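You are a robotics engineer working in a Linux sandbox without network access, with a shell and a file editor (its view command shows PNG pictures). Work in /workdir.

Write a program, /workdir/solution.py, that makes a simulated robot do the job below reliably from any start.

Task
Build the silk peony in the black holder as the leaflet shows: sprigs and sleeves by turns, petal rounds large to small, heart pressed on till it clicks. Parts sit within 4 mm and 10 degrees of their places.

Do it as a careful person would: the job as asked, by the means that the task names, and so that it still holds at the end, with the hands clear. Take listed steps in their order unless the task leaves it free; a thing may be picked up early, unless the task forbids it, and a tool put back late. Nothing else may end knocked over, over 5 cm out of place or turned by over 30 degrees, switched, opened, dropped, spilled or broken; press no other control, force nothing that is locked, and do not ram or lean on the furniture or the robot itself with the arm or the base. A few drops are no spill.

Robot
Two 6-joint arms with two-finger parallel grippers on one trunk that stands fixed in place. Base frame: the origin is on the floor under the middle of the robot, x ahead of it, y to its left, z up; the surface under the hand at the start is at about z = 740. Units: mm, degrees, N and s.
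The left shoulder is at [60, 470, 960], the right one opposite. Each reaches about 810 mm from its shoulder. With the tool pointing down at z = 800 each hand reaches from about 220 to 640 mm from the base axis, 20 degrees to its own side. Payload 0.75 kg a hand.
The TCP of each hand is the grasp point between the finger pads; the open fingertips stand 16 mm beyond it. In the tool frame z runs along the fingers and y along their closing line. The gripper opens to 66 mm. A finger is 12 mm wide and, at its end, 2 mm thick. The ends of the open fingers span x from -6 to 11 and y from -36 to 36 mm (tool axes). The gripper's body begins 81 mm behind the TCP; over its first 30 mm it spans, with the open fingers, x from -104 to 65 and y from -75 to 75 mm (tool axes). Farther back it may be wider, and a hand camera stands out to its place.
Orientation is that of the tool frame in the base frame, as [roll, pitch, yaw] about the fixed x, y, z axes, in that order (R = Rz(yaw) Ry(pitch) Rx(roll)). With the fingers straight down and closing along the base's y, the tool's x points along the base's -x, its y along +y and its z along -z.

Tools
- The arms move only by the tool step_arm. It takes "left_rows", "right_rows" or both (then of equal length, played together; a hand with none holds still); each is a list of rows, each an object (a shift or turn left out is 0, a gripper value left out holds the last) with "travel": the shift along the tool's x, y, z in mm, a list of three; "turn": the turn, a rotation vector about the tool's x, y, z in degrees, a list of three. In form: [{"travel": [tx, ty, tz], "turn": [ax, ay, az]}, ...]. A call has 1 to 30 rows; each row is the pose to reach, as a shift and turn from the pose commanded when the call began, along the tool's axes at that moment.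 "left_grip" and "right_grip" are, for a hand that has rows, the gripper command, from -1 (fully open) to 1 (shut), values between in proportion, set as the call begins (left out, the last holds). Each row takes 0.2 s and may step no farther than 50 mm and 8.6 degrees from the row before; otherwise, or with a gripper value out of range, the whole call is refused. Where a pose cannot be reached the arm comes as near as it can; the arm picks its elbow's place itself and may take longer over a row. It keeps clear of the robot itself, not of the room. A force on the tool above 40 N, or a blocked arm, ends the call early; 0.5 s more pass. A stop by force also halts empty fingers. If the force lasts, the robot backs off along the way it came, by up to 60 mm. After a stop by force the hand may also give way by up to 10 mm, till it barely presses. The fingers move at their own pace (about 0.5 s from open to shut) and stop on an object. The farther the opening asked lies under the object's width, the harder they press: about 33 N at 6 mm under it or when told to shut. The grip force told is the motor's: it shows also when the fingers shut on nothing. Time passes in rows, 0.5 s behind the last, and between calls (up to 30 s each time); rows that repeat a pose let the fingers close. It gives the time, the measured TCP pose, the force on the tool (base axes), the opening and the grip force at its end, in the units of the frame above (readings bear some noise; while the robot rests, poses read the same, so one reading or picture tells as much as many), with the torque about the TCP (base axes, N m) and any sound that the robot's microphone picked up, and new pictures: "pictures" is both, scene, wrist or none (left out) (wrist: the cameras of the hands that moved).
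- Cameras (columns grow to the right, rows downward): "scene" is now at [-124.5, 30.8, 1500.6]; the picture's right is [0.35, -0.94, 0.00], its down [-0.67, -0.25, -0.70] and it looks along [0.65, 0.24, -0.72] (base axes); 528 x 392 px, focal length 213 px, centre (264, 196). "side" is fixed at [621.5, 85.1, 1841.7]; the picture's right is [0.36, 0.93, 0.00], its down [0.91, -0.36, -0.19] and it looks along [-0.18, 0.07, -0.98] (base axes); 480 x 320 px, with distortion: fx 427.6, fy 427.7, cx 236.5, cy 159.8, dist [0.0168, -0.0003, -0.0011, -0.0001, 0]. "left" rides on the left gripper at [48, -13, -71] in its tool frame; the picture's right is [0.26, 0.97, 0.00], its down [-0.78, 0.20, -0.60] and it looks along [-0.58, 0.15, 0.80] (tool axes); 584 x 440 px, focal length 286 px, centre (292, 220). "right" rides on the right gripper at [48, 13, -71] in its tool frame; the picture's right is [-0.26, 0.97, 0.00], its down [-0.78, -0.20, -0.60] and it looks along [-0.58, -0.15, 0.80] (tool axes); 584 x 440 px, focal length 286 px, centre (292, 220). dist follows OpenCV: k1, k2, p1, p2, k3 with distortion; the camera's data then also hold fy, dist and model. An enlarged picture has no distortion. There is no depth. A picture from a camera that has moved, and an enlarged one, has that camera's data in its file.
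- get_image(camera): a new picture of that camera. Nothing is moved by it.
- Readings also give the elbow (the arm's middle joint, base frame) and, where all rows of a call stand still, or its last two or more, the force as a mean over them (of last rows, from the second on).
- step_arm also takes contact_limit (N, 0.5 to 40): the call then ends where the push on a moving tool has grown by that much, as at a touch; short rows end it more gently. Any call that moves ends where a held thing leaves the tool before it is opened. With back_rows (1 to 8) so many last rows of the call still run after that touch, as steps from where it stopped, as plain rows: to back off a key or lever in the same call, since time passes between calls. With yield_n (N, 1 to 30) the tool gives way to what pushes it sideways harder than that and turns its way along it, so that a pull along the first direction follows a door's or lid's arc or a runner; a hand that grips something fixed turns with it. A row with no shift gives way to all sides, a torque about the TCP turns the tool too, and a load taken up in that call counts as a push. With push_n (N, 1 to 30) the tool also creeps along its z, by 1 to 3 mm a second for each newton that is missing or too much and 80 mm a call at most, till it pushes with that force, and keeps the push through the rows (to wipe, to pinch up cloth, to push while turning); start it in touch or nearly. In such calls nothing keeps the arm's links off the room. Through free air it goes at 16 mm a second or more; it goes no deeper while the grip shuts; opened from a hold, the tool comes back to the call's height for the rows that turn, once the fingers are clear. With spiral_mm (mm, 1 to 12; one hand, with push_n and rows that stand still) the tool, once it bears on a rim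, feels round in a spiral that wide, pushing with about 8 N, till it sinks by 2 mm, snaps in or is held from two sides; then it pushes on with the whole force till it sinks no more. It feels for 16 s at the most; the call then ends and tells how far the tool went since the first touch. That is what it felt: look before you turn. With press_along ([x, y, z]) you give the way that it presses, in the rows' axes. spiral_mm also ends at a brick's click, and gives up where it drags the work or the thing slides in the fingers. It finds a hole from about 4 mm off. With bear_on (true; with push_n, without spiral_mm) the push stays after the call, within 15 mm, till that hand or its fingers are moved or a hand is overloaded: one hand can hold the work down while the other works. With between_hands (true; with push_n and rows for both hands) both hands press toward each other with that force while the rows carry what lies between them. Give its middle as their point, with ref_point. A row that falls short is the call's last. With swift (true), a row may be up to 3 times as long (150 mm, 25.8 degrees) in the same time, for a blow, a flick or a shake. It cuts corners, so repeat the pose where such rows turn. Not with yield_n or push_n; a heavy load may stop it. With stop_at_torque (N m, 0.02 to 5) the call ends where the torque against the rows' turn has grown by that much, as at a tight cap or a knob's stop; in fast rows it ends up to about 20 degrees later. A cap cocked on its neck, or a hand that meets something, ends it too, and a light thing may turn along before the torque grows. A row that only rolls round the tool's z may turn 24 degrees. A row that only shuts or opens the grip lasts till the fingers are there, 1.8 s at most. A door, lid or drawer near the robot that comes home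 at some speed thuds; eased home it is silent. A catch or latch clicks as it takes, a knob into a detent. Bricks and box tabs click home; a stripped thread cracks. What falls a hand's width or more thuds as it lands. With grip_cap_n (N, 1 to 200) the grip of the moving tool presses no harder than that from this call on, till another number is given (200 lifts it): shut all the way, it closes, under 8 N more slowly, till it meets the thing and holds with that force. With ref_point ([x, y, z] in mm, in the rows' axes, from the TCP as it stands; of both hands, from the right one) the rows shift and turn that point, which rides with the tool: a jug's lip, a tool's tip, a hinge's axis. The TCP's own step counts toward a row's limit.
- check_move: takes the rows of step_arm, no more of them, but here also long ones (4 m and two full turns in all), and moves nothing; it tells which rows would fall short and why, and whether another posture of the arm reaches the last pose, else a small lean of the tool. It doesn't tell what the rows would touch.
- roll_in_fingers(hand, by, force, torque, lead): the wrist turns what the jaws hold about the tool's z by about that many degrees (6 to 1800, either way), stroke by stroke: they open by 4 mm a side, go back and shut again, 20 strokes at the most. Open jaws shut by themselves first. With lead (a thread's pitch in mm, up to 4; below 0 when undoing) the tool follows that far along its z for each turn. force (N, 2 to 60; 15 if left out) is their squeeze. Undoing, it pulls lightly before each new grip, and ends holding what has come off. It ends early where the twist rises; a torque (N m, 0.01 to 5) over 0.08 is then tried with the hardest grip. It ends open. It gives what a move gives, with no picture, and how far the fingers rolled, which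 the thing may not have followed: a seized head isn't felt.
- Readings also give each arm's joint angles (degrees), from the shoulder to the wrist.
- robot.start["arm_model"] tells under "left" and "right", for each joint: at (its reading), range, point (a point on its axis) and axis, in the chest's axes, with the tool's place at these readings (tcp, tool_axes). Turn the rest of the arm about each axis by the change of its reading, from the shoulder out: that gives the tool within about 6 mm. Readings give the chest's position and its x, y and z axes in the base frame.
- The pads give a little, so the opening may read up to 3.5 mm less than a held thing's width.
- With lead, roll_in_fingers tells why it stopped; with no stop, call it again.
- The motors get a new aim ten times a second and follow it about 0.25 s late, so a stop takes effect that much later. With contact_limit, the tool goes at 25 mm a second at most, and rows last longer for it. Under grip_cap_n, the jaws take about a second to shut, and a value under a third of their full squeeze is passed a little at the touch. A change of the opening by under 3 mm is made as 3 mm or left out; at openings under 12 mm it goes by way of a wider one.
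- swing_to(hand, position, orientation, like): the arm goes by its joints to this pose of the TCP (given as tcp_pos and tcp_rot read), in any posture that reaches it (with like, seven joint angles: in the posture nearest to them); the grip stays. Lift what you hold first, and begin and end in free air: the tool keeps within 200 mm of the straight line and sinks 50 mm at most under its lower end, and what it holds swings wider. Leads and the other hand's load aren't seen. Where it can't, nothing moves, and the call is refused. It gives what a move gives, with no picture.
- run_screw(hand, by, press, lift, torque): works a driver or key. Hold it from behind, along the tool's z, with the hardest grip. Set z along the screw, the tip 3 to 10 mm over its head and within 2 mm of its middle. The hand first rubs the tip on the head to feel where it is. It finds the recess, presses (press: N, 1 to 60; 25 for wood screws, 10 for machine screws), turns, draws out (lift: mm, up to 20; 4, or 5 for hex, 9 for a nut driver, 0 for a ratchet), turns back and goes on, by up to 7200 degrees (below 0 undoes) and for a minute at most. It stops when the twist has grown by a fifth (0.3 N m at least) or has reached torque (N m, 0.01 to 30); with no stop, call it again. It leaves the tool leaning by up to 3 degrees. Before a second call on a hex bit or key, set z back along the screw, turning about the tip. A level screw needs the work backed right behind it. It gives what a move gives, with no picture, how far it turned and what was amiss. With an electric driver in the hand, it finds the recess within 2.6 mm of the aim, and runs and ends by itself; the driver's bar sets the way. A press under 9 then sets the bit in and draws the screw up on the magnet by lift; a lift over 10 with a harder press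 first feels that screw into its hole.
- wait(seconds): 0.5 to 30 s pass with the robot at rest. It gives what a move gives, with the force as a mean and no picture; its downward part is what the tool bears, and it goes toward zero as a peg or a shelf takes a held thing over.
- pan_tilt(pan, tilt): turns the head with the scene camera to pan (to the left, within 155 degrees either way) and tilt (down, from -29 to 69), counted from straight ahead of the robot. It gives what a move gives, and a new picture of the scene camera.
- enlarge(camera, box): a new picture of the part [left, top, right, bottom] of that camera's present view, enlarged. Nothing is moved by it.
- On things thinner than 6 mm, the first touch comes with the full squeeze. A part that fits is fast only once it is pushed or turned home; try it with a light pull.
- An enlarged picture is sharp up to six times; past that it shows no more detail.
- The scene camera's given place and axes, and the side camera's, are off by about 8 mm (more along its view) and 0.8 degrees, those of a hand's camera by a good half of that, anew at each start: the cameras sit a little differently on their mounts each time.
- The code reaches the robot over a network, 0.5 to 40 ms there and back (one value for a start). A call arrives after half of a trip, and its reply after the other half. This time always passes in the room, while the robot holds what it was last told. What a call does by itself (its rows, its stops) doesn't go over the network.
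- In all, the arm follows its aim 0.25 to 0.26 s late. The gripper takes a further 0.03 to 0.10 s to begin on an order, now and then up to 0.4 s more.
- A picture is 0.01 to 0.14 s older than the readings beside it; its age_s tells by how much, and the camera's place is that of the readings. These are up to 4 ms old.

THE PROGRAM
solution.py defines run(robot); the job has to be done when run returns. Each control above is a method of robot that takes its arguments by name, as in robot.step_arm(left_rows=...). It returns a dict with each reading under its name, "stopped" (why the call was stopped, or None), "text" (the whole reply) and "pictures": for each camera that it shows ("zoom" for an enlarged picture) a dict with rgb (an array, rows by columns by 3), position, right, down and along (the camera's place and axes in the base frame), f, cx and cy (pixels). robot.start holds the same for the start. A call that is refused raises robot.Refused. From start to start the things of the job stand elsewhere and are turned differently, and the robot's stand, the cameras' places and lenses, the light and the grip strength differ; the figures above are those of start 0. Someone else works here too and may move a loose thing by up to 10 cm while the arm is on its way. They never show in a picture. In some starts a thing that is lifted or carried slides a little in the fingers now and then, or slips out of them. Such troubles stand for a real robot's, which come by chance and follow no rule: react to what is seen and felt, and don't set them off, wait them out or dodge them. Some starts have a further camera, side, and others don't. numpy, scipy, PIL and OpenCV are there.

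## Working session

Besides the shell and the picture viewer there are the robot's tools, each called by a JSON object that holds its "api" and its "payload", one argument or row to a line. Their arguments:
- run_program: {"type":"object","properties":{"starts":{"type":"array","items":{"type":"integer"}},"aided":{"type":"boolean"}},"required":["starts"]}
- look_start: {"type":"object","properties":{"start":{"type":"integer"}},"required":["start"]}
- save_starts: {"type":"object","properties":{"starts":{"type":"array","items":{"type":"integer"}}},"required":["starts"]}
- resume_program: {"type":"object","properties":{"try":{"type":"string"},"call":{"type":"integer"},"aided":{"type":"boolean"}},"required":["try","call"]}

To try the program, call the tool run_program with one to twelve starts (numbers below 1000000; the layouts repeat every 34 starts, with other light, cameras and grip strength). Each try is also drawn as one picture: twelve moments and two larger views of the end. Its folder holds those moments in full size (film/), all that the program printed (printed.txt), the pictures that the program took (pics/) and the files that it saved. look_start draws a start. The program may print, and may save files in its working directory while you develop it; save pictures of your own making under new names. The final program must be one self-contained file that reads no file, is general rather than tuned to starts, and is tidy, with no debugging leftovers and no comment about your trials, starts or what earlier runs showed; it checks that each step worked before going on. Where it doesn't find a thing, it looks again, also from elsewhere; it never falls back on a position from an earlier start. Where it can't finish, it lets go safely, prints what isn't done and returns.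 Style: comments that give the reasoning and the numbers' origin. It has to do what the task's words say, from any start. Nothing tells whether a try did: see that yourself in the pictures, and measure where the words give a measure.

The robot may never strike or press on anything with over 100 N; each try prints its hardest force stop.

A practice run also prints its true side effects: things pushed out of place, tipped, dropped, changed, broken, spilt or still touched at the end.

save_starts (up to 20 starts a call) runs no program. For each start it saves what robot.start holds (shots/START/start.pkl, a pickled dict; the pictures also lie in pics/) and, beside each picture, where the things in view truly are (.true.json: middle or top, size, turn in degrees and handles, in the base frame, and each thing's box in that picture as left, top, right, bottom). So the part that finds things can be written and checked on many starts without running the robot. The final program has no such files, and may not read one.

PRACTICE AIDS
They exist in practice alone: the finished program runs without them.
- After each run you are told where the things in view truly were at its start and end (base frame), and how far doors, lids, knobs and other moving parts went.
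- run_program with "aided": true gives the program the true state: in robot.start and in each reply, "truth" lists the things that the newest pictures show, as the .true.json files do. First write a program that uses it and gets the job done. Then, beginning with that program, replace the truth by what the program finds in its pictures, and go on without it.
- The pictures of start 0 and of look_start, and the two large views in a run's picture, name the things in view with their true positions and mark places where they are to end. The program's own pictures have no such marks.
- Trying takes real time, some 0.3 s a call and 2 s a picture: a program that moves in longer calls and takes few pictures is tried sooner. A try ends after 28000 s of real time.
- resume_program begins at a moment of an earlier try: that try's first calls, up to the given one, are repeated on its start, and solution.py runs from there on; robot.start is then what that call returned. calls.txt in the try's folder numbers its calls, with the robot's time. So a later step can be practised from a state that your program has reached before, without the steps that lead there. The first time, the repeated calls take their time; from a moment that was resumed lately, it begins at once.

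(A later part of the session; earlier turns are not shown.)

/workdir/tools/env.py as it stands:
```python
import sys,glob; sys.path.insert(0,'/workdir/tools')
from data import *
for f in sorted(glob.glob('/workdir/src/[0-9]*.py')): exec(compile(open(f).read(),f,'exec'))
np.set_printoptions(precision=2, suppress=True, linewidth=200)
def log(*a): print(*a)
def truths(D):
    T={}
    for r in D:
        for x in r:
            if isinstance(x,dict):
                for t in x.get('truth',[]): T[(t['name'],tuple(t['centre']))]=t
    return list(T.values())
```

View /workdir/runs/094_start337/film.png

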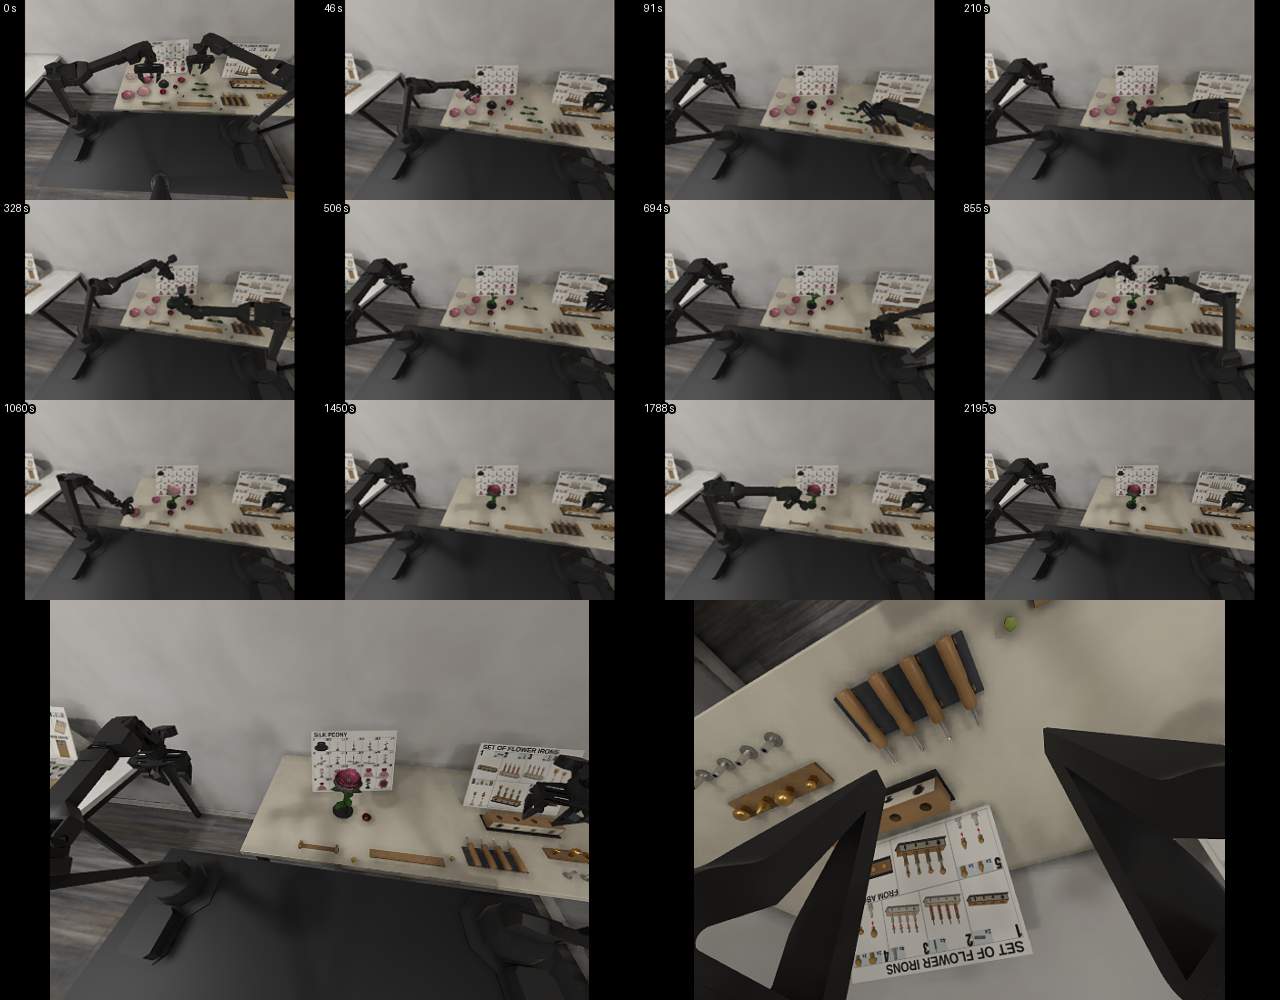

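```bash
cd /workdir; cat src/80_flower.py
```

```text
# ---------------------------------------------------------------- the flower

HOVER = 50      # this far above the tip, a camera level with the tip sees into a hub from 14 degrees below


class Florist(Bench):
    """The left hand threads, since the holder stands on its side; the right hand's camera guides it."""

    def __init__(self, robot):
        super().__init__(robot)
        self.ring = None                # top of the holder's bore
        self.leaves = None              # direction of the last sprig's leaves

    def find_place(self):
        """Till the stem stands, the holder shows where the flower will be."""
        if not self.done:
            if not self.find("holder"):
                raise Trouble("the holder is not in sight")
            self.ring = self.find("holder")[0].top
            self.tip = at_height(self.ring, TIP)

    def mouth(self):
        """Where the next part has to go in."""
        return self.tip if self.done else self.ring

    def rims(self):
        """Height of the highest thing on the wire."""
        return max([top for _, _, top in self.flower()[1:]], default=SEATS[0])

    def depth(self, part, grasp):
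        """How far the part is led in; it slides the rest."""
        if part.kind == "stem":         # the fingers stay 28 mm over the holder
            return 24
        if grasp.width > 15:            # fingers outside the part would wedge in the cup below as they open: 12 mm over its rim
            return TIP - self.rims() + (PAD - grasp.foot) @ grasp.up - 12
        return min(TIP - SEATS[self.done - 1] - 4, 85)      # the wire stays 10 mm off the gripper's body

    def over(self, height):
        """From the mouth to the part, at this height of its way down. Over a far holder that way slants, to save reach."""
        slant = np.clip((reach("left", self.tip) - 625) / HOVER, 0, 0.33) if self.done else 0      # more would turn the elbow back
        return height * UP - slant * max(height - 10, 0) * self.left.outward(self.tip)

    def threading_pose(self, part, grasp, bend, staggered):
        """Yaw and axes with which the left hand can lead the part in, its elbow and wrist bent by that much at least."""
        out = azimuth_of(self.left.outward(self.tip))
        yaws = out + np.array(sorted(range(-180, 180, 15), key=abs))
        if part.kind == "sprig" and staggered and self.leaves is not None:      # the leaflet turns each sprig by 60 degrees
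            yaws = grasp.yaw + self.leaves + 60 - part.yaw + np.array([0, 180])
        # A round's hub has 6 degrees of play on the wire. Some is spent on reach where the hand cannot lean more in the cup.
        cramped = bend < 35 and grasp.tilt == STEEPEST.get(part.width)
        for askew, yaw in itertools.product((0, 4.5) if cramped else (0,), yaws):
            axes = grasp.upright(yaw, askew)
            ends = (self.left.solve(self.mouth() + self.over(height) - axes @ grasp.foot, axes) for height in (HOVER + 10, 10, -self.depth(part, grasp)))
            if all(joints is not None and min(joints[2] + 6, joints[4] + 10) > bend and abs(joints[[3, 5]]).max() < 190 - bend for joints in ends):
                return yaw, axes
        return None

    def threading_grasp(self, part, staggered=False):
        """The best way for the left hand to take the part where it stands and thread it; None if there is none."""
        if part.kind == "calyx" and part.lying():
            return None
        grasps = list(itertools.islice(self.grasps(self.left, part, self.heights(part)), 150))
        for bend, grasp in itertools.product((42, 31), grasps):
            if grasp.up[0] < 0.5 and self.threading_pose(part, grasp, bend, staggered):        # else the hand would be upside down
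                return grasp
        return None

    def at_turn(self, part):
        """The scene as it will be when the last part of this kind is wanted."""
        turns, later = {step: done for done, step in enumerate(STEPS)}, copy.copy(self)
        later.done, later.margin = turns[part.kind, part.width], 4      # parts are put down up to 4 mm off the aim
        later.parts = [other for other in self.parts if turns.get((other.kind, other.width), later.done) >= later.done]
        return later

    def set_aside(self, part, arms, apart=lambda moved: True):
        """Move a part out of the shared patch: to the right, or to where the left hand will get it at its turn."""
        later = self.at_turn(part)
        return self.relocate(part, lambda moved: apart(moved) and (reach("left", moved.top) > SPAN > reach("right", moved.top) + 100
                                                                   or later.threading_grasp(moved)), arms, False)

    def clear_round(self, part, within):
        """Set aside the nearest small part that is within so many mm of this one, if that can help to take this one."""
        near = sorted((other for other in self.parts if other is not part and part.distance(other) < within
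                       and other.kind in ("sleeve", "calyx", "stamen", "heart")), key=part.distance)
        return (near and self.in_reach(part, self.heights(part, *near))
                and any(self.set_aside(other, self.arms, lambda moved: part.distance(moved) > 70) for other in near))

    def unblock(self, part):
        """One move that helps a part which cannot be fetched at its turn. False if there is none.

        Parts only ever go from the right to the shared patch and on to the left, so this comes to an end."""
        if not self.in_reach(part, self.heights(part)):
            return self.draw_near(part, 0) or self.clear_round(part, 70) or any(self.draw_near(part, swing) for swing in (30, -30, 60, -60, 90, -90))
        if self.set_aside(part, [self.left]):
            return True
        later = self.at_turn(part)
        crowd = sorted((other for other in later.parts if shared(other.top) and other.kind != "holder"), key=lambda other: other.top[0] + other.top[1] / 2)
        if next(later.grasps(self.right, part, later.heights(part)), None) and any(self.set_aside(other, [self.left]) for other in crowd):
            return True
        return not self.threading_grasp(part) and self.relocate(part, self.threading_grasp)

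    def prepare(self):
        """Move what the growing flower would put out of reach, while no leaves cover the table's middle."""
        def blocked(part):
            later = self.at_turn(part)
            return not (later.threading_grasp(part) or later.relocation(part, later.threading_grasp))

        for _ in range(20):
            self.refresh()
            self.find_place()
            parts = sorted((part for part in self.parts if part.kind not in ("holder", "stem")), key=lambda part: reach("left", part.top))
            if not any(blocked(part) and not log("blocked", part) and self.unblock(part) for part in parts):
                break

    def lift_off(self, width):
        """Put such a round back on the table if it has slipped into the flower's cup. False if it cannot be had there."""
        if not width or width in OUTSIDE:
            return False
        part = Part("round", at_height(self.tip, self.rims()), width=width)
        view = self.scene_view(part.top, 180)
        if (pixel := match_hole(view, self.white, part, 55, part.top)) is None:
            return False
        part.top = view.on_level(pixel, part.top[2])
        log("fallen", part.top, part.top - self.tip)
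        for arm in self.arms:           # the fingers go into the cup, so only the wire is in their way
            if grasp := next(self.grasps(arm, part, self.room.heights(self.flower()[:1])), None):
                self.parts.append(part)
                self.take(arm, part, grasp)
                self.set_down()
                return True
        return False

    def fetch(self, kind, width):
        """Get such a part into the left hand, clearing it and bringing it within reach as needed."""
        if not self.find(kind, width) and not self.lift_off(width):
            self.search(kind, width)
        for _ in range(8):
            parts = sorted(self.find(kind, width), key=lambda part: reach("left", part.top))
            if not any(map(self.advance, parts)) and not any(map(self.unblock, parts)):
                break
            if self.held:
                return
        raise Trouble(f"the {Part(kind, UP, width=width)} " + ("cannot be reached" if parts else "is not in sight"))

    def advance(self, part):
        """One move toward having the part in the left hand. False if there is none."""
        if part.kind == "sprig" and self.clear_round(part, 9):
            return True                 # it may have stood on a leaf
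        for staggered in (True, False) if part.kind == "sprig" else (False,):
            if grasp := self.threading_grasp(part, staggered):
                self.take(self.left, part, grasp)
                return True
            if self.relocate(part, lambda moved: self.threading_grasp(moved, staggered)):
                return True
        return False

    def lane(self):
        """Points round the way from the waiting part to the mouth."""
        return np.concatenate([circle(self.mouth() + self.over(height), 14, 8) for height in np.linspace(-10, HOVER + 8, 7)])

    def watch_poses(self):
        """Two postures of the right arm, up to 80 degrees apart, whose camera has the mouth and the part in clear view."""
        arm, room_at, mouth, found = self.right, self.room_for(self.right), self.mouth(), {}
        # It looks down into the bore, and among the anthers; else up into the hub, as far as the rims leave the tip in sight.
        rise = {"stem": 180, "stamen": 100, "heart": 100}.get(self.held[1].kind, -20 if self.rims() < TIP - 20 else 0)
        for azimuth in range(10, 130, 5):
            for distance, tilt, swing in itertools.product((205, 230, 260, 300), (78, 66), (0, -12, 12, -22, 22)):
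                axes = lean(azimuth + swing, tilt - np.degrees(np.arctan2(max(rise, 0), distance)))
                eye = mouth + rise * UP - distance * heading(azimuth)
                joints = arm.solve(eye - axes @ arm.camera_on_hand(arm.errors)[0], axes)
                if (joints is not None and joints[1] < 62 and joints[2] > 32 and joints[4] > 20     # a stretched arm sticks
                        and arm.sees(joints, self.lane(), 8) and room_at(joints)[0] > 30):
                    found[azimuth] = joints, distance
                    break
        pairs = [(a, b) for a, b in itertools.combinations(found, 2) if b - a >= 35]
        if not pairs:
            raise Trouble("the right hand finds no place to watch from")
        random = np.random.default_rng(self.setbacks)
        pair = min(pairs, key=lambda pair: abs(pair[1] - pair[0] - 80) + sum(found[a][1] for a in pair) / 4 + 30 * self.setbacks * random.uniform())
        log("watch", [(a, found[a][1]) for a in pair])
        return sorted((found[a][0] for a in pair), key=lambda joints: norm(joints - arm.joints()))

    def sight(self):
        """Where the left hand has to bring its grasp's foot, for the part to meet the mouth.

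        Both are in the same pictures, so the watching camera's own errors cancel."""
        _, part, grasp = self.held
        arm, mouth, views, feet, mouths, ends = self.right, self.mouth(), [], [], [], []
        arm.set_opening(66)
        for joints in self.watch_poses():
            self.travel(arm, joints)
            for _ in range(4):          # a rising arm ends up to 35 mm low
                miss = arm.approach(np.zeros(3), *true_chain(arm.side, joints, arm.errors)[:2])
                log("watching", miss, arm.sees(arm.joints(), self.lane()))
                if norm(miss) < 12 and arm.sees(arm.joints(), self.lane()):
                    break
            feet.append(foot := self.left.point(grasp.foot))        # the waiting arm creeps by a millimetre or two
            views.append(view := arm.look((mouth + foot) / 2, 130 if self.setbacks else 110))
            mouths.append(find_end(view, arm.white, "wire", mouth, 12) if self.done else
                          match_hole(view, arm.white, Part("holder", mouth), 15, mouth))
            ends.append(find_end(view, arm.white, part.kind, foot, 15) if part.kind in ENDS else
                        match_hole(view, arm.white, part, 26, foot))
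            dump("foot", foot, mouth, str(part))
        if any(pixel is None for pixel in mouths):
            raise Trouble(f"the place for the {part} is not in sight")
        if any(pixel is None for pixel in ends):
            raise Trouble(f"the underside of the {part} is not in sight")
        seen, seen_miss = triangulate(views, mouths)
        for view, pixel, foot in zip(views, mouths, feet):
            view.place = seen - view.ray(pixel) * norm(seen - view.place) - foot
        offset, miss = triangulate(views, ends)
        log("sight", part, "mouth", seen - mouth, round(seen_miss, 2), "end", offset, round(miss, 2))
        if miss > 1 or seen_miss > 6:
            raise Trouble(f"the two views of the {part} disagree")
        self.tip = at_height(seen, TIP)
        if part.kind == "stem":
            self.ring = at_height(seen, mouth[2])
        return seen - offset

    def sink(self, offset, aim, by, axes=None):
        """Lower the left hand's command by so much and steer its point offset over aim. Gives what that then lacks to aim."""
        self.left.approach(offset, at_height(aim, self.left.point(offset)[2] - max(by, 0)), axes, pace=4)
        return aim - self.left.point(offset)

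    def line_up(self, offset, aim, axes, tolerance):
        """Come down to just above aim, and straight over it."""
        for height in (34, 22, 14, 9, 6, 4):
            self.sink(offset, aim + self.over(height), self.left.point(offset)[2] - aim[2] - height, axes if height > 10 else None)
        lack = aim - self.left.point(offset)
        for _ in range(14):
            if norm(lack[:2]) < tolerance and lack[2] > -3:
                break
            lack = self.sink(offset, aim, min(-lack[2] - 1.5, 0.8))
        log("above", _, lack)
        return lack

    def enter(self, foot, aim, axes):
        """Bring the foot 4 mm past aim. False if it came to rest there instead."""
        # The 2.2 mm tip finds the 5 mm hole from 1.4 mm off, as the stem finds the bore; most of that is kept for errors of sight.
        lack = self.line_up(foot, aim, axes, 0.45)
        for _ in range(int((12 - lack[2]) / 2.5) + 1):      # the joints' friction alone may hold the hand back by 7 mm
            lack = self.sink(foot, aim, 2.5)
            log("enter", lack, self.left.value("wrist_force"))
            if lack[2] > 4:
                return norm(lack[:2]) < 3       # else it has slid down beside the wire
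        return False

    def thread(self):
        """Lead the held stem into the holder, or the held part onto the wire, and let go."""
        arm, part, grasp = self.held
        poses = (self.threading_pose(part, grasp, bend, staggered) for staggered in (True, False) for bend in (40, 29, 22))
        yaw, axes = next(filter(None, poses), (None, None))
        if yaw is None:
            raise Trouble(f"the {part} cannot be held over its place")
        self.travel(arm, arm.solve(self.mouth() + self.over(HOVER + 10) - axes @ grasp.foot, axes))
        for height in (HOVER + 3, HOVER):
            arm.approach(grasp.foot, self.mouth() + self.over(height), axes)
        aim, self.link.clicked = self.sight(), False
        if part.kind != "heart":        # the left hand will come down to where the right one stands
            self.park(self.right)
        if not self.enter(grasp.foot, aim, axes) and not self.link.clicked:
            arm.leave(HOVER * UP)
            raise Trouble(f"the {part} did not go in")
        # The stem has play in the holder and stays as it is nudged; each part that is led down draws it upright again.
        aim, self.tip = aim + (self.ring - self.tip) * [1, 1, 0], at_height(self.ring, TIP)
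        depth, lack = self.depth(part, grasp), aim - arm.point(grasp.foot)
        for _ in range(int(depth / 12) + 2):
            if lack[2] < depth - 3 or norm(lack[:2]) > 2:
                lack = self.sink(grasp.foot, aim, min(depth - lack[2] - 1, 12))
        log("led", depth, aim - arm.point(grasp.foot))
        if part.kind == "sprig":
            self.leaves = part.yaw + yaw - grasp.yaw
        if part.kind == "heart":
            self.press(grasp, aim, axes)
        self.done += 1
        if part.kind == "stem":
            self.let_go(grasp.opening, 30 * UP - 70 * heading(yaw))
        else:
            self.let_go(grasp.width + (6 if grasp.width > 15 else 8), (TIP + 40 - arm.point(PAD)[2]) * UP)

    def seated(self, count):
        """Whether the scene camera shows a hub, not the bare wire, where the last of so many parts belongs."""
        top = self.ring + (self.tip - self.ring) * (SEATS[count - 1] - self.ring[2]) / (TIP - self.ring[2])
        view = self.scene_view(top, 140)
        line = top + np.arange(-12, 12, 0.5)[:, None] * unit(np.cross(top - view.place, UP))
        # Hubs are green or gold and 11 mm wide or more, the wire is 4; all round them has more blue.
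        width = 0.5 * (ndimage.map_coordinates(Colours(view.rgb, self.white).blue, view.pixel(line).T[::-1], order=1) < -0.12).sum()
        log("confirm", STEPS[count - 1], width)
        return width > 8

    def confirm(self):
        """The last part must be seen in its place; else that step counts as undone."""
        self.park_both()
        if not self.seated(self.done):
            self.done -= 1
            raise Trouble(f"the {STEPS[self.done][0]} is not in its place")

    def petals_shown(self):
        """The share of the watching camera's picture of the tip that the petals fill."""
        return Colours(self.right.look(self.tip, 105).rgb, self.right.white)["pink"].mean()

    def press(self, grasp, aim, axes):
        """Push the heart home, harder and harder, till it clicks.

        It catches only if it is straight, so the fingers keep hold, and the soft wrist is turned against the load."""
        arm, foot, (tcp, turned) = self.left, grasp.foot, self.left.command
        shove = self.setbacks % 2       # a stiff heart may creep through the fingers first; a quick shove is over before that
        hardest = 0
        for _ in range(36):             # a newton a step; push fits take up to 25 N, and the robot stops at 40
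            hardest = max(hardest, arm.value("wrist_force")[2])
            missed = aim[2] - arm.point(foot)[2] > 9.5 and hardest < 17     # the fingers hold 19 N or more: it is beside the wire
            if self.link.clicked or missed or norm(arm.value("wrist_force")) > 37 or shove and hardest > 19:
                break
            self.sink(foot, aim, 2.5, axes)
            log("press", aim - arm.point(foot), arm.value("wrist_force"), round(arm.command[0][2] - arm.read()[0][2]), turn_of(arm.pose()[1] @ axes.T))
        if shove and not (self.link.clicked or missed):
            with contextlib.suppress(Trouble):      # from 19 N to about 35; a stop by force leaves the fingers holding
                arm.shift(0.8 * (arm.command[0] - tcp) - 3 * UP, 0.8 * turn_of(arm.command[1] @ turned.T), pace=50)
            log("shove", aim - arm.point(foot), arm.value("wrist_force"), round(arm.command[0][2] - arm.read()[0][2]), turn_of(arm.pose()[1] @ axes.T))
        grasp.foot = foot + grasp.up * max(aim[2] - arm.point(foot)[2] - 7.5, 0)        # it stands on the wire 7.5 mm down
        # Steering could now pry it off. On the straight way back to the unloaded command, friction keeps the hand still.
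        arm.shift(tcp + 4 * UP - arm.command[0], turn_of(turned @ arm.command[1].T), pace=4)
        log("eased", aim - arm.point(foot), arm.value("wrist_force"), turn_of(arm.pose()[1] @ axes.T))
        if not self.link.clicked:       # a light pull tells: a heart that is fast lifts the flower
            before, height = self.petals_shown(), arm.point(foot)[2] + 7
            for _ in range(15):
                if arm.point(foot)[2] < height:
                    arm.approach(foot, at_height(aim, arm.point(foot)[2] + 3), axes)
            log("pulled", at_height(aim, height) - arm.point(foot), self.petals_shown() - before)
            if self.petals_shown() < before + 0.03:         # 7 mm make about 0.06
                raise Trouble("the heart did not click")

    def set_down(self):
        """Put what a hand holds, if anything, on the nearest free place."""
        if self.held:
            place = self.free_place(*self.held, lambda moved: True, True)
            if place is None:
                raise Trouble(f"there is no place to put the {self.held[1]} down")
            self.put(*place)

    def recover(self):
        """Get the hands clear and see anew how things stand."""
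        if not self.holds():
            self.held = None
        for arm in self.arms:
            if not (self.held and arm is self.held[0]):
                arm.load = arm.load[:0]
                arm.set_opening(np.clip(arm.opening() + 10, 22, 66))        # it may have shut on something
            if arm.point(PAD)[2] < TABLE + 60:
                arm.leave(75 * UP)
            elif self.done and norm((arm.point(PAD) - self.tip)[:2]) < 40 and arm.point(PAD)[2] < TIP + 40:
                arm.leave((TIP + 55 - arm.point(PAD)[2]) * UP)      # up along the wire
        self.park_both()
        for arm in self.arms:
            arm.settle()
        if self.done == 1 or self.done and self.seated(self.done - 1):      # else a fallen part hides the hubs
            self.confirm()
        if self.room:
            self.survey(self.scene_views())
        if self.held:       # a new grip may do better, above all on the five-sided heart, which can sit askew in the fingers
            arm, part, _ = self.held
            if arm is self.right or (part.kind, part.width) != STEPS[self.done] or part.kind == "heart" or self.setbacks % 2 == 0:
                self.set_down()

    def step(self):
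        self.find_place()
        if not self.held:
            if self.done < 2:
                self.prepare()
            self.fetch(*STEPS[self.done])
        self.thread()
        self.confirm()

    def attempt(self, action):
        """Up to twelve tries, each after a new look at things."""
        last = None
        for self.setbacks in range(12):
            try:
                if self.setbacks:
                    print(f"Trying again, since {last}.")
                    self.recover()
                return action()
            except (Trouble, self.robot.Refused) as trouble:
                log("TROUBLE", trouble)
                last = trouble
        raise Trouble(last)

    def give_up(self):
        """Put down what is held and take the hands away, as far as that still works."""
        for action in (self.recover, self.set_down, self.park_both):
            try:
                action()
            except (Trouble, self.robot.Refused) as trouble:
                print(f"While letting go: {trouble}.")


def run(robot):
    florist = Florist(robot)
    try:
        florist.attempt(florist.calibrate)
        for _ in range(2 * len(STEPS)):     # a step that is found undone is done again, but not for ever
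            florist.attempt(florist.step)
            if florist.done == len(STEPS):
                print("The peony is built, and its heart has clicked home.")
                return
        raise Trouble("parts keep coming off")
    except Trouble as trouble:
        florist.give_up()
        print(f"Not finished: {trouble}. Still to go on:", ", ".join(str(Part(kind, UP, width=width)) for kind, width in STEPS[florist.done:]))
```

```bash
cd /workdir; cat src/70_job.py
```

```text
# ----------------------------------------------------------------- the table

class Bench:
    """Seeing and moving things on the table."""

    def __init__(self, robot):
        self.link, self.robot = Link(robot), robot
        self.left, self.right = Arm(self.link, "left"), Arm(self.link, "right")
        self.arms = [self.left, self.right]
        self.scene = self.white = self.room = None
        self.parts = []                     # what stands on the table
        self.tip, self.done = None, 0       # the wire's tip, and how many of the steps are done
        self.held = None                    # arm, part and grasp
        self.setbacks = 0                   # within the present step
        self.margin = 0                     # round the flower

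    def find(self, kind, width=0):
        return [part for part in self.parts if part.kind == kind and part.width == width]

    def flower(self):
        """What the stem and the parts on it take up, as in Part.discs. A sprig may point any way."""
        discs = [(self.tip, 8, TIP + 10)] if self.done else []
        for (kind, width), seat in list(zip(STEPS, SEATS))[1:self.done]:
            _, radius, top = Part(kind, seat * UP, width=width).discs()[-1]
            discs.append((self.tip, (FLOWER_RADIUS if kind == "sprig" else radius) + self.margin, top))
        return discs

    def heights(self, *without):
        return self.room.heights([disc for part in self.parts if part not in without for disc in part.discs()] + self.flower())

    def other(self, arm):
        return self.right if arm is self.left else self.left

    def room_for(self, arm, heights=None):
        return clearance(arm, self.other(arm), heights or self.heights())

    def travel(self, arm, joints, heights=None):
        corners = None if joints is None else plan_path(arm.joints(), joints, self.room_for(arm, heights))
        log("travel", arm.side, joints, corners and len(corners))
        if corners is None:
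            raise Trouble(f"the {arm.side} arm has no free way")
        arm.follow(corners)

    def park(self, arm):
        """Out of the scene camera's view of the table, and out of the other arm's way."""
        joints = arm.solve(np.array([290, -520 * MIRROR[arm.side], 1080.0]), lean(-10 * MIRROR[arm.side], 10))
        if self.room is None:               # the hands start far above the table
            arm.follow([joints])
        elif abs(arm.joints() - joints).max() > 8:
            self.travel(arm, joints)

    def park_both(self):
        for arm in self.arms:
            self.park(arm)

    def scene_view(self, point, width):
        box = enlarge_box(View(self.robot.start["pictures"]["scene"], *self.scene), point, width)
        return View(self.robot.enlarge(camera="scene", box=box)["pictures"]["zoom"], *self.scene)

    def scene_views(self):
        self.park_both()
        return [self.scene_view(np.array([x, y, TABLE]), 400) for y in (-360, -80, 200, 480) for x in (370, 640)]

    def flower_outline(self):
        return cylinder(self.tip, max(radius for _, radius, _ in self.flower()) + 6, TABLE + 45, TIP + 10) if self.done else None

    def survey(self, views):
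        survey = Survey(views, self.white, self.flower_outline())
        # What stood on the table where the flower now hides it is taken to be still there.
        hidden = [part for part in self.parts if self.done and part.top[2] < TABLE + 100 and survey.hides(part)]
        for new, old in itertools.product(survey.parts, self.parts if self.done else []):
            if new.width and old.width and norm(new.top - old.top) < 15:        # the flower may cut its outline and make it look smaller
                new.width = old.width
        self.parts = survey.parts + hidden
        self.room = Room(survey, self.parts)
        # A calyx that is tipped or lies on a sprig shows only in part, and so passes for one sleeve too many.
        sleeves, sprigs = self.find("sleeve"), self.find("sprig")
        if len(sleeves) > STEPS[self.done:].count(("sleeve", 0)) and not self.find("calyx"):
            min(sleeves, key=lambda part: min((norm(part.top - sprig.top) for sprig in sprigs), default=0)).kind = "calyx"
        log("survey", [(str(p), p.top.round().tolist()) for p in self.parts], len(hidden))

    def refresh(self):
        """Someone may have moved things. What is within the survey's error of its place is better known from before."""
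        known = list(self.parts)
        self.survey(self.scene_views())
        for number, new in enumerate(self.parts):
            apart = {old: norm((old.middle() - new.middle())[:2]) for old in known if old.kind == new.kind}
            if apart and min(apart.values()) < 14:
                self.parts[number] = min(apart, key=apart.get)
                known.remove(self.parts[number])
        # What is still needed and has turned up nowhere else was only overlooked.
        self.parts += [old for old in known if len(self.find(old.kind, old.width)) < STEPS[self.done:].count((old.kind, old.width))]
        log("refresh", "gone", [(str(p), p.top.round().tolist()) for p in known])

    def search(self, kind, width):
        """Look for such a part with the hands' cameras, all round the holder: the flower hides some table from the head."""
        marks = circle(at_height(self.tip, TABLE), 170 - 25 * (self.setbacks % 3), 7 + self.setbacks)
        for arm in self.arms:
            arm.set_opening(66)
            for joints in study_poses(arm, marks, 10):
                if not self.find(kind, width) and self.room_for(arm)(joints)[0] > 35:
                    self.travel(arm, joints)
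                    view = arm.look()
                    view.covered = arm.covered
                    seen = Survey([view], arm.white, self.flower_outline()).parts
                    log("search", [(str(p), p.top.round().tolist()) for p in seen])
                    for part in seen:
                        if (part.kind, part.width) == (kind, width):        # it may have been taken for another
                            self.parts = [other for other in self.parts if norm(other.top - part.top) > 12] + [part]
            self.park(arm)

    def calibrate(self):
        """The readings are degrees off. The hubs, seen from many postures and by the scene camera, tell by how much."""
        told = self.scene = told_pose(self.link.move("pan_tilt", pan=8, tilt=47)["pictures"]["scene"])
        tiles = self.scene_views()
        self.white = table_colour(tiles)
        self.survey(tiles)
        studies = []
        for arm in self.arms:
            views = []
            for joints in study_poses(arm, [part.top for part in self.parts if part.kind in ("round", "holder", "sprig")], 14):
                self.travel(arm, joints)
                views.append(arm.look())
            self.park(arm)
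            arm.covered, arm.corners = find_fingers(arm, views)
            for view in views:
                view.covered = arm.covered
            arm.white = table_colour(views)
            studies.append((views, arm.white))
        # First only the rounds and the holder, which cannot be mistaken for each other; then every hole, close to its place.
        for window, kinds in ((60, ("round", "holder")), (9, ("round", "holder", "sprig", "calyx", "sleeve"))):
            parts = [part for part in self.parts if part.kind in kinds]
            sightings = [[(number, pixel - view.centre, view.focal, view.joints) for view in views for number, part in enumerate(parts)
                          if views is tiles or norm(view.place - part.top) < 450
                          if (pixel := find_hole(view, white, part, 9 if views is tiles else window)) is not None]
                         for views, white in studies + [(tiles, self.white)]]
            if min(map(len, sightings)) < 8:
                raise Trouble("too few hubs were seen to calibrate the arms")
            values, miss = adjust(self.arms, told, parts, sightings)
            if miss > 1.5:
                raise Trouble("the sightings of the hubs disagree")
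            self.scene = told[0] + values[36:39], turn(values[39:42]) @ told[1]
            for arm, errors, (views, _) in zip(self.arms, values[:36].reshape(2, 18), studies):
                arm.errors = errors
                for view in views:
                    view.place, view.axes = arm.camera(view.joints)
            for view in tiles:
                view.place, view.axes = self.scene
            self.survey(tiles)
        log("calibrated", miss, list(map(len, sightings)), values[:42])
        for part, top in zip(parts, values[42:].reshape(-1, 3)):
            twin = min(self.find(part.kind, part.width), key=lambda other: norm(other.top - top))
            if norm(twin.top - top) < 14 and top[2] > twin.top[2] - 2.5:        # else it was another part's hole
                twin.top = top

    def fits(self, arm, grasp, heights, elbow):
        """Whether the arm gets to the grasp and out again, its elbow bent by that much at least, touching nothing."""
        joints = arm.solve(grasp.tcp, grasp.axes)
        shoulder = 68.5 - (elbow - JOINT_LOW[2]) / 4 + self.setbacks / 2        # it stops at 70; the last degree is a last resort
        return (joints is not None and joints[2] > elbow and joints[1] < shoulder
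                and (grasp.tcp - HAND * grasp.axes[:, 2])[0] > 258      # check_move refuses low wrists nearer than 250
                and heights.gap(grasp.tcp + finger_points(grasp.opening + 1) @ grasp.axes.T, exact=True) > grasp.room
                and heights.gap(arm_points(arm, joints, BODY))[0] > 8
                and arm.solve(grasp.tcp + 45 * UP - 8 * arm.outward(grasp.tcp), grasp.axes) is not None)

    def grasps(self, arm, part, heights, elbows=(36, 22)):
        """The ways in which the arm can take the part, best first."""
        out = azimuth_of(arm.outward(part.top))
        if part.lying():                  # leaning back, so that a quarter turn forward sets it upright
            halves = (0,) if part.kind in ("stem", "calyx") else (0, 180)
            options = [(abs(tilt + 30) / 10, azimuth_of(part.axis) + half, tilt) for half in halves for tilt in (-30, -15, 0, 15, 30, 42)]
        else:
            yaws = [(0, out + swing) for swing in range(-180, 180, 15)]
            if part.kind == "sprig":        # the fingers must come down between the leaves
                yaws = [(abs(skew) / 12, part.yaw + half + skew) for half in (0, 180) for skew in range(-40, 41, 10)]
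            options = [(cost + abs(tilt - 18) / 8, yaw, tilt) for cost, yaw in yaws for tilt in (-25, -12, 0, 10, 18, 24, 30, *range(34, 56, 3))
                       if tilt <= STEEPEST.get(part.width, 43)]
        random = np.random.default_rng(self.setbacks)       # what has failed is not tried in just the same way again
        options.sort(key=lambda option: option[0] + abs(wrap(option[1] - out)) / 45 + min(self.setbacks, 1) * random.uniform())
        if reach(arm.side, part.top) < SPAN + 30:
            for elbow, (_, yaw, tilt) in itertools.product(elbows, options):
                if self.fits(arm, grasp := Grasp(part, yaw, tilt), heights, elbow):
                    yield grasp

    def come_down(self, arm, offset, point, axes, tolerance):
        """Ever shorter steps, all downward and outward: joints that never reverse keep their lag, so the last is exact."""
        out, pushes = arm.outward(point), []
        for height in (28, 18, 11, 6, 3, 1, 0, 0, 0, 0):
            goal = point + height * (UP - 0.2 * out)
            goal[2] = min(goal[2], arm.point(offset)[2])
            arm.approach(offset, goal, axes if height > 10 else None, pace=4)
            miss = point - arm.point(offset)
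            pushes.append(arm.value("wrist_force")[2])
            if height < 4 and miss[2] > -0.8 and norm(miss[:2]) < tolerance + max(miss[2], 0) / 3:      # each correction lets it sag
                break
            if height < 15 and pushes[-1] > max(np.median(pushes[:3]), 3) + 6:       # sinking joints read 3 N or more; this is a touch
                break
        log("down", miss, turn_of(arm.pose()[1] @ axes.T), np.array(pushes))
        return miss

    def inspect(self, arm, part, views):
        """Set the part's place, and how a small one lies, by close pictures from two sides."""
        top, axis, miss = None, UP, np.inf
        if part.kind in PROFILE:
            top, axis, miss = fit_outline(views, arm.white, part)
            log("outline", part, top, axis, miss)
        tipped = part.kind == "calyx" and miss < 1.2 and 0.3 < axis[2] < 0.85       # shadows under its sepals would pass for its hole
        if miss > 0.45 and not (tipped or part.lying()):        # no round outline of its own, or one that merges with a neighbour's
            pixels = [match_hole(view, arm.white, part, 26 if part.width else 18, part.top) for view in views]
            if all(pixel is not None for pixel in pixels):
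                (top, miss), axis = triangulate(views, pixels), UP
            elif part.width in OUTSIDE and (spots := [view.on_level(pixel, part.top[2]) for view, pixel in zip(views, pixels) if pixel is not None]):
                top, miss = spots[0], 0     # the wall hides it in one view; the wide grip makes do with the other
        if miss > 2.5 or top is None or axis[2] < -0.5:
            self.parts.remove(part)
            raise Trouble(f"the {part} is not where it was, or stands on its head")
        log("inspect", part, top, top - part.top, miss)
        # The depth is the least sure, but the table, the 8 mm pin board and the stem's rest are level and of known height.
        height = top[2] - (6 if part.width else 2) * miss
        if axis[2] > 0.99:
            axis, level = UP, TABLE + HUB_HEIGHT[part.kind] + 8 * (height > TABLE + HUB_HEIGHT[part.kind] + 4)
        elif abs(axis[2]) < 0.25 and part.kind == "stem":
            axis, level = heading(azimuth_of(axis)), STEM_REST if top[2] > STEM_REST - 6 else TABLE + 5.5
        elif abs(axis[2]) < 0.14 and part.kind == "sleeve":
            axis, level = heading(azimuth_of(axis)), TABLE + 5.5 + 8 * (top[2] > TABLE + 9.5)
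        else:                           # it rests on the lowest point of its outline
            if tipped:
                axis = turn(TIPPED * heading(azimuth_of(axis) + 90)) @ UP
            level = TABLE + max((HUB_HEIGHT[part.kind] - z) * axis[2] + radius * norm(axis[:2]) for radius, z in PROFILE[part.kind])
        if tipped or height < level + (10 if part.kind == "stem" else 3.5):
            top = views[-1].on_level(views[-1].pixel(top), level)
        part.top, part.axis = top, axis

    def first_look(self, arm, part, grasp, heights):
        """A posture above the grasp and to its side, so that this view and the one from just above it give the depth."""
        hand = np.r_[BODY, finger_points(grasp.opening)]
        needed = np.concatenate([circle(part.top - part.axis * HUB_HEIGHT[part.kind] * share, 14, 8) for share in (0, 0.5, 1)])
        options = []
        for aside, up, back in itertools.product((50, -50, 30, -30, 0), (100, 70, 125), (25, 0, 50, -25, 75)):
            joints = arm.solve(grasp.tcp + up * UP - back * heading(grasp.yaw) + aside * grasp.axes[:, 1], grasp.axes)
            if joints is not None and arm.sees(joints, needed) and heights.gap(arm_points(arm, joints, hand))[0] > 20:
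                # The small cups' walls hide their hubs from less than 36 degrees above, and the arm sags: 44 are wanted.
                flat = max(unit(part.top - arm.camera(joints)[0])[2] + 0.7, 0) if part.width in OUTSIDE else 0
                options.append((flat + 0.1 * (aside == 0), len(options), joints))
        return min(options)[2] if options else arm.solve(grasp.tcp + 45 * UP - 8 * arm.outward(part.top), grasp.axes)

    def take(self, arm, part, grasp):
        """Look at the part closely, grip it and lift it. False if it lies otherwise or elsewhere than the grasp was meant for."""
        self.park(self.other(arm))
        heights, out = self.heights(), arm.outward(part.top)
        arm.set_opening(grasp.opening)
        self.travel(arm, joints := self.first_look(arm, part, grasp, heights), heights)
        if not arm.sees(arm.joints(), circle(part.top, 12, 8)):     # a rising arm ends up to 35 mm low
            arm.approach(np.zeros(3), *true_chain(arm.side, joints, arm.errors)[:2])
            log("sagged", arm.sees(arm.joints(), circle(part.top, 12, 8)))
        middle, width = part.middle(), max(75, 50 + 1.4 * HUB_HEIGHT[part.kind])
        views = [arm.look(middle, width + 20)]
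        arm.approach(grasp.offset, grasp.point + (55 if part.width in OUTSIDE else 42) * UP - 8 * out, grasp.axes)
        if not arm.sees(arm.joints(), circle(part.top, 6, 8)):      # the camera sits 13 mm aside: let it look between the fingers
            arm.approach(grasp.offset, grasp.point + 42 * UP + 0.45 * arm.mount[0][1] * grasp.axes[:, 1], grasp.axes)
        views.append(arm.look(middle, width))
        top, axis = part.top, part.axis
        self.inspect(arm, part, views)
        if abs(axis @ part.axis) < 0.7 or norm((top - part.top)[:2]) > 15:
            return False
        grasp = Grasp(part, azimuth_of(part.axis * np.sign(part.axis @ heading(grasp.yaw))) if part.lying() else grasp.yaw, grasp.tilt)
        tolerance = min((grasp.opening - grasp.width) / 6, 1.8)
        slack = 5.5 if part.kind in ("sleeve", "stamen") and not part.lying() else 2.2      # these can as well be held lower
        if self.come_down(arm, grasp.offset, grasp.point, grasp.axes, tolerance)[2] > slack:        # a joint gave way: once more
            arm.leave(45 * UP - 10 * out)
            self.come_down(arm, grasp.offset, grasp.point, grasp.axes, 1.5 * tolerance)
        arm.set_opening(0, grip_cap_n=grasp.force)
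        # The fingers have centred it; along their other axes it sits where it stood.
        tcp, axes = arm.pose()
        grasp.up = unit(axes.T @ grasp.axes @ grasp.up * [1, 0, 1])
        grasp.foot = axes.T @ (grasp.tcp + grasp.axes @ grasp.foot - tcp) * [1, 0, 1]
        log("gripped", part, arm.opening(), grasp.yaw, grasp.tilt, grasp.up, grasp.foot)
        if not -4 < arm.opening() - grasp.width < 2:
            raise Trouble(f"the {part} was not gripped")
        self.parts.remove(part)
        self.held = arm, part, grasp
        arm.load = (np.concatenate([circle(at_height(middle, z), radius, 12) for middle, radius, top in part.discs()[::2]
                                    for z in (top, grasp.point[2] - 4)]) - tcp) @ axes
        arm.leave(75 * UP - 12 * out)
        if not self.holds():
            raise Trouble(f"the {part} did not stay in the fingers")
        return True

    def holds(self):
        return self.held is not None and self.held[0].opening() > 4

    def let_go(self, opening, away):
        arm = self.held[0]
        self.held, arm.load = None, arm.load[:0]
        arm.set_opening(opening)
        log("opened", opening, arm.opening())
        arm.leave(away)

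    def free_place(self, arm, part, grasp, wanted, passing):
        """The part as it would stand on the handiest bare spot that is wanted, and the yaw of the hand that puts it there.

        The spot is in the left hand's reach if the part is passing, else outside the shared patch."""
        chart, heights = self.room.chart, self.heights()
        room = cv2.distanceTransform(np.uint8(self.room.spare & (heights.exact == TABLE)), cv2.DIST_L2, 5)
        spots = chart.points[::9, ::9].reshape(-1, 3) * [1, 1, 0] + TABLE * UP
        far = np.maximum(reach(arm.side, spots), reach("left", spots) * passing)
        usable = (far < SPAN - 10) & (passing | ~shared(spots)) & (room[chart.index(spots)] > 20)
        spots, far = spots[usable], far[usable]
        cost = norm(spots - part.top) / 3 + 2 * np.maximum(0, far - 560) + 6 * np.maximum(0, 45 - room[chart.index(spots)])
        options, refused = [], []
        for swing in range(-180, 180, 15):
            askew = abs(wrap(grasp.yaw + swing - azimuth_of((spots - SHOULDER[arm.side]).T)))
            free = np.all([room[chart.index(spots + middle)] > radius + 6 for middle, radius, _ in part.moved(0 * UP, swing).discs()], 0)
            options += [(cost[k] + askew[k], k, swing) for k in np.flatnonzero(free & (askew < (181 if part.lying() else 80)))]
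        for _, k, swing in sorted(options):
            moved, turned = part.moved(spots[k], swing), swing * (part.kind == "sprig" or part.lying())
            if any(turned == other and norm(spots[k] - spot) < 20 for spot, other in refused):
                continue
            if self.fits(arm, Grasp(moved, grasp.yaw + swing, grasp.tilt + TIPPED * (part.lying() and not moved.lying())), heights, 32):
                if wanted(moved):
                    return moved, grasp.yaw + swing
                refused.append((spots[k], turned))
        return None

    def put(self, moved, yaw):
        """Set the held part down in that place."""
        arm, part, grasp = self.held
        goal, out = Grasp(moved, yaw, grasp.tilt), arm.outward(moved.top)
        axes = goal.axes if moved.lying() else grasp.upright(yaw)
        point = goal.tcp + goal.axes @ goal.foot
        self.travel(arm, arm.solve(point + 45 * UP - 8 * out - axes @ grasp.foot, axes))
        self.come_down(arm, grasp.foot, point, axes, 4)
        part.top, part.yaw, part.axis = moved.top, moved.yaw, moved.axis
        self.parts.append(part)
        self.let_go(grasp.opening, 75 * UP - 12 * out)

    def relocation(self, part, wanted, arms=None, passing=True):
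        """Arm, grasp, place and yaw that bring the part to a free place that is wanted; None if none of the arms can."""
        for arm in arms or sorted(self.arms, key=lambda arm: reach(arm.side, part.top)):
            least = -90
            for grasp in itertools.islice(self.grasps(arm, part, self.heights(part)), 100):
                if grasp.tilt > least:          # only a hand that leans more gets farther
                    if place := self.free_place(arm, part, grasp, wanted, passing):
                        return arm, grasp, *place
                    least = grasp.tilt + 8
        return None

    def relocate(self, part, *wishes):
        """False if there is no way. True if the part was moved, or was found to lie otherwise than was thought."""
        if plan := self.relocation(part, *wishes):
            arm, grasp, moved, yaw = plan
            log("relocate", part, arm.side, part.top, moved.top, yaw)
            if self.take(arm, part, grasp):
                self.put(moved, yaw)
        return plan is not None

    def in_reach(self, part, heights):
        return any(next(self.grasps(arm, part, heights), None) for arm in self.arms)

    def draw_near(self, part, swing):
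        """Lift a cup whose hub is out of reach by a petal, and set it down some way toward that side. False if neither hand can.

        The petal is the nearest one, or lies so many degrees round from that where the flower is in the hand's way."""
        if part.width not in CUP_HEIGHT or part.width == 122:
            return False
        heights, radius = self.heights(part), part.width / 2
        for arm, far, aside, tilt in itertools.product(sorted(self.arms, key=lambda arm: reach(arm.side, part.top)),
                                                       (70, 50, 30), (0, 20, -20, 40, -40, 55, -55), (25, 35, 45)):
            # One finger goes inside the cup and one outside, 9 mm down its wall, which slopes like the hand.
            out = arm.outward(part.top)
            yaw = azimuth_of(out) + swing
            way, grasp = -heading(yaw + aside), Grasp(part, yaw, tilt)
            grasp.axes, grasp.opening = grasp.axes @ turn([0, 0, 90 * MIRROR[arm.side]]), 24
            point = at_height(part.top - heading(yaw) * (radius - 4), TABLE + CUP_HEIGHT[part.width] - 9)
            grasp.tcp, end, moved = point - grasp.axes @ PAD, copy.copy(grasp), copy.copy(part)
            end.tcp, moved.top = grasp.tcp + far * way, part.top + far * way
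            lane = np.concatenate([circle(part.top + way * along, radius + 4) for along in range(20, far + 11, 10)])
            if ((heights.exact[heights.chart.index(lane)] == TABLE).all() and all(self.fits(arm, pose, heights, 22) for pose in (grasp, end))
                    and (swing == 0 or self.in_reach(moved, heights))):
                log("draw", part, arm.side, part.top, swing, far, aside, tilt)
                self.park(self.other(arm))
                arm.set_opening(grasp.opening)
                self.travel(arm, arm.solve(grasp.tcp + 45 * UP - 8 * out, grasp.axes))
                self.come_down(arm, PAD, point, grasp.axes, 2)
                arm.set_opening(0, grip_cap_n=8)
                log("pinched", arm.opening(), arm.value("grip_force"), arm.value("wrist_force"))
                arm.leave(30 * UP - 6 * out)
                arm.approach(PAD, point + far * way + 30 * UP - 8 * out, grasp.axes)
                self.come_down(arm, PAD, point + far * way + UP, grasp.axes, 4)
                arm.set_opening(grasp.opening)
                part.top = moved.top
                arm.leave(60 * UP - 30 * heading(yaw))
                return True
        return False
```

```bash
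cd /workdir; wc -l runs/094_start337/calls.txt; ls runs/094_start337/pics | wc -l; head -5 runs/094_start337/calls.txt | cut -c1-200; ls runs/094_start337/pics | grep png | tail -5; cat tools/pics.py
```

```text
1426 runs/094_start337/calls.txt
822
1 1.2 s pan_tilt
2 4.9 s step_arm
3 7.8 s step_arm
4 7.8 s enlarge
5 7.8 s enlarge
992_zoom.png
993_zoom.png
994_zoom.png
995_zoom.png
996_zoom.png
# usage: pics.py run cols scale camera from to [rot]
exec(open('/workdir/tools/env.py').read())
run,cols,sc,cam=sys.argv[1],int(sys.argv[2]),float(sys.argv[3]),sys.argv[4]
sel=set()
for a in sys.argv[5].split(','):
    a=[int(v) for v in a.split('-')]; sel|=set(range(a[0],a[-1]+1))
gain=float(sys.argv[6]) if len(sys.argv)>6 else 1
ims=[]
for r in load(run):
    if r[0] in('enlarge','get_image') and r[1] in sel and cam in('any',r[2]['camera']):
        p=list(r[3]['pictures'].values())[0]; I=p['rgb']
        if p['down'][2]>0.3 and abs(p['along'][2])<.7: I=I[::-1,::-1]
        I=np.clip(I*gain,0,255).astype(np.uint8); cv2.putText(I,str(r[1]),(4,28),0,1,(255,255,0),2); ims.append(I)
sheet(ims,cols,scale=sc); print(len(ims))
```

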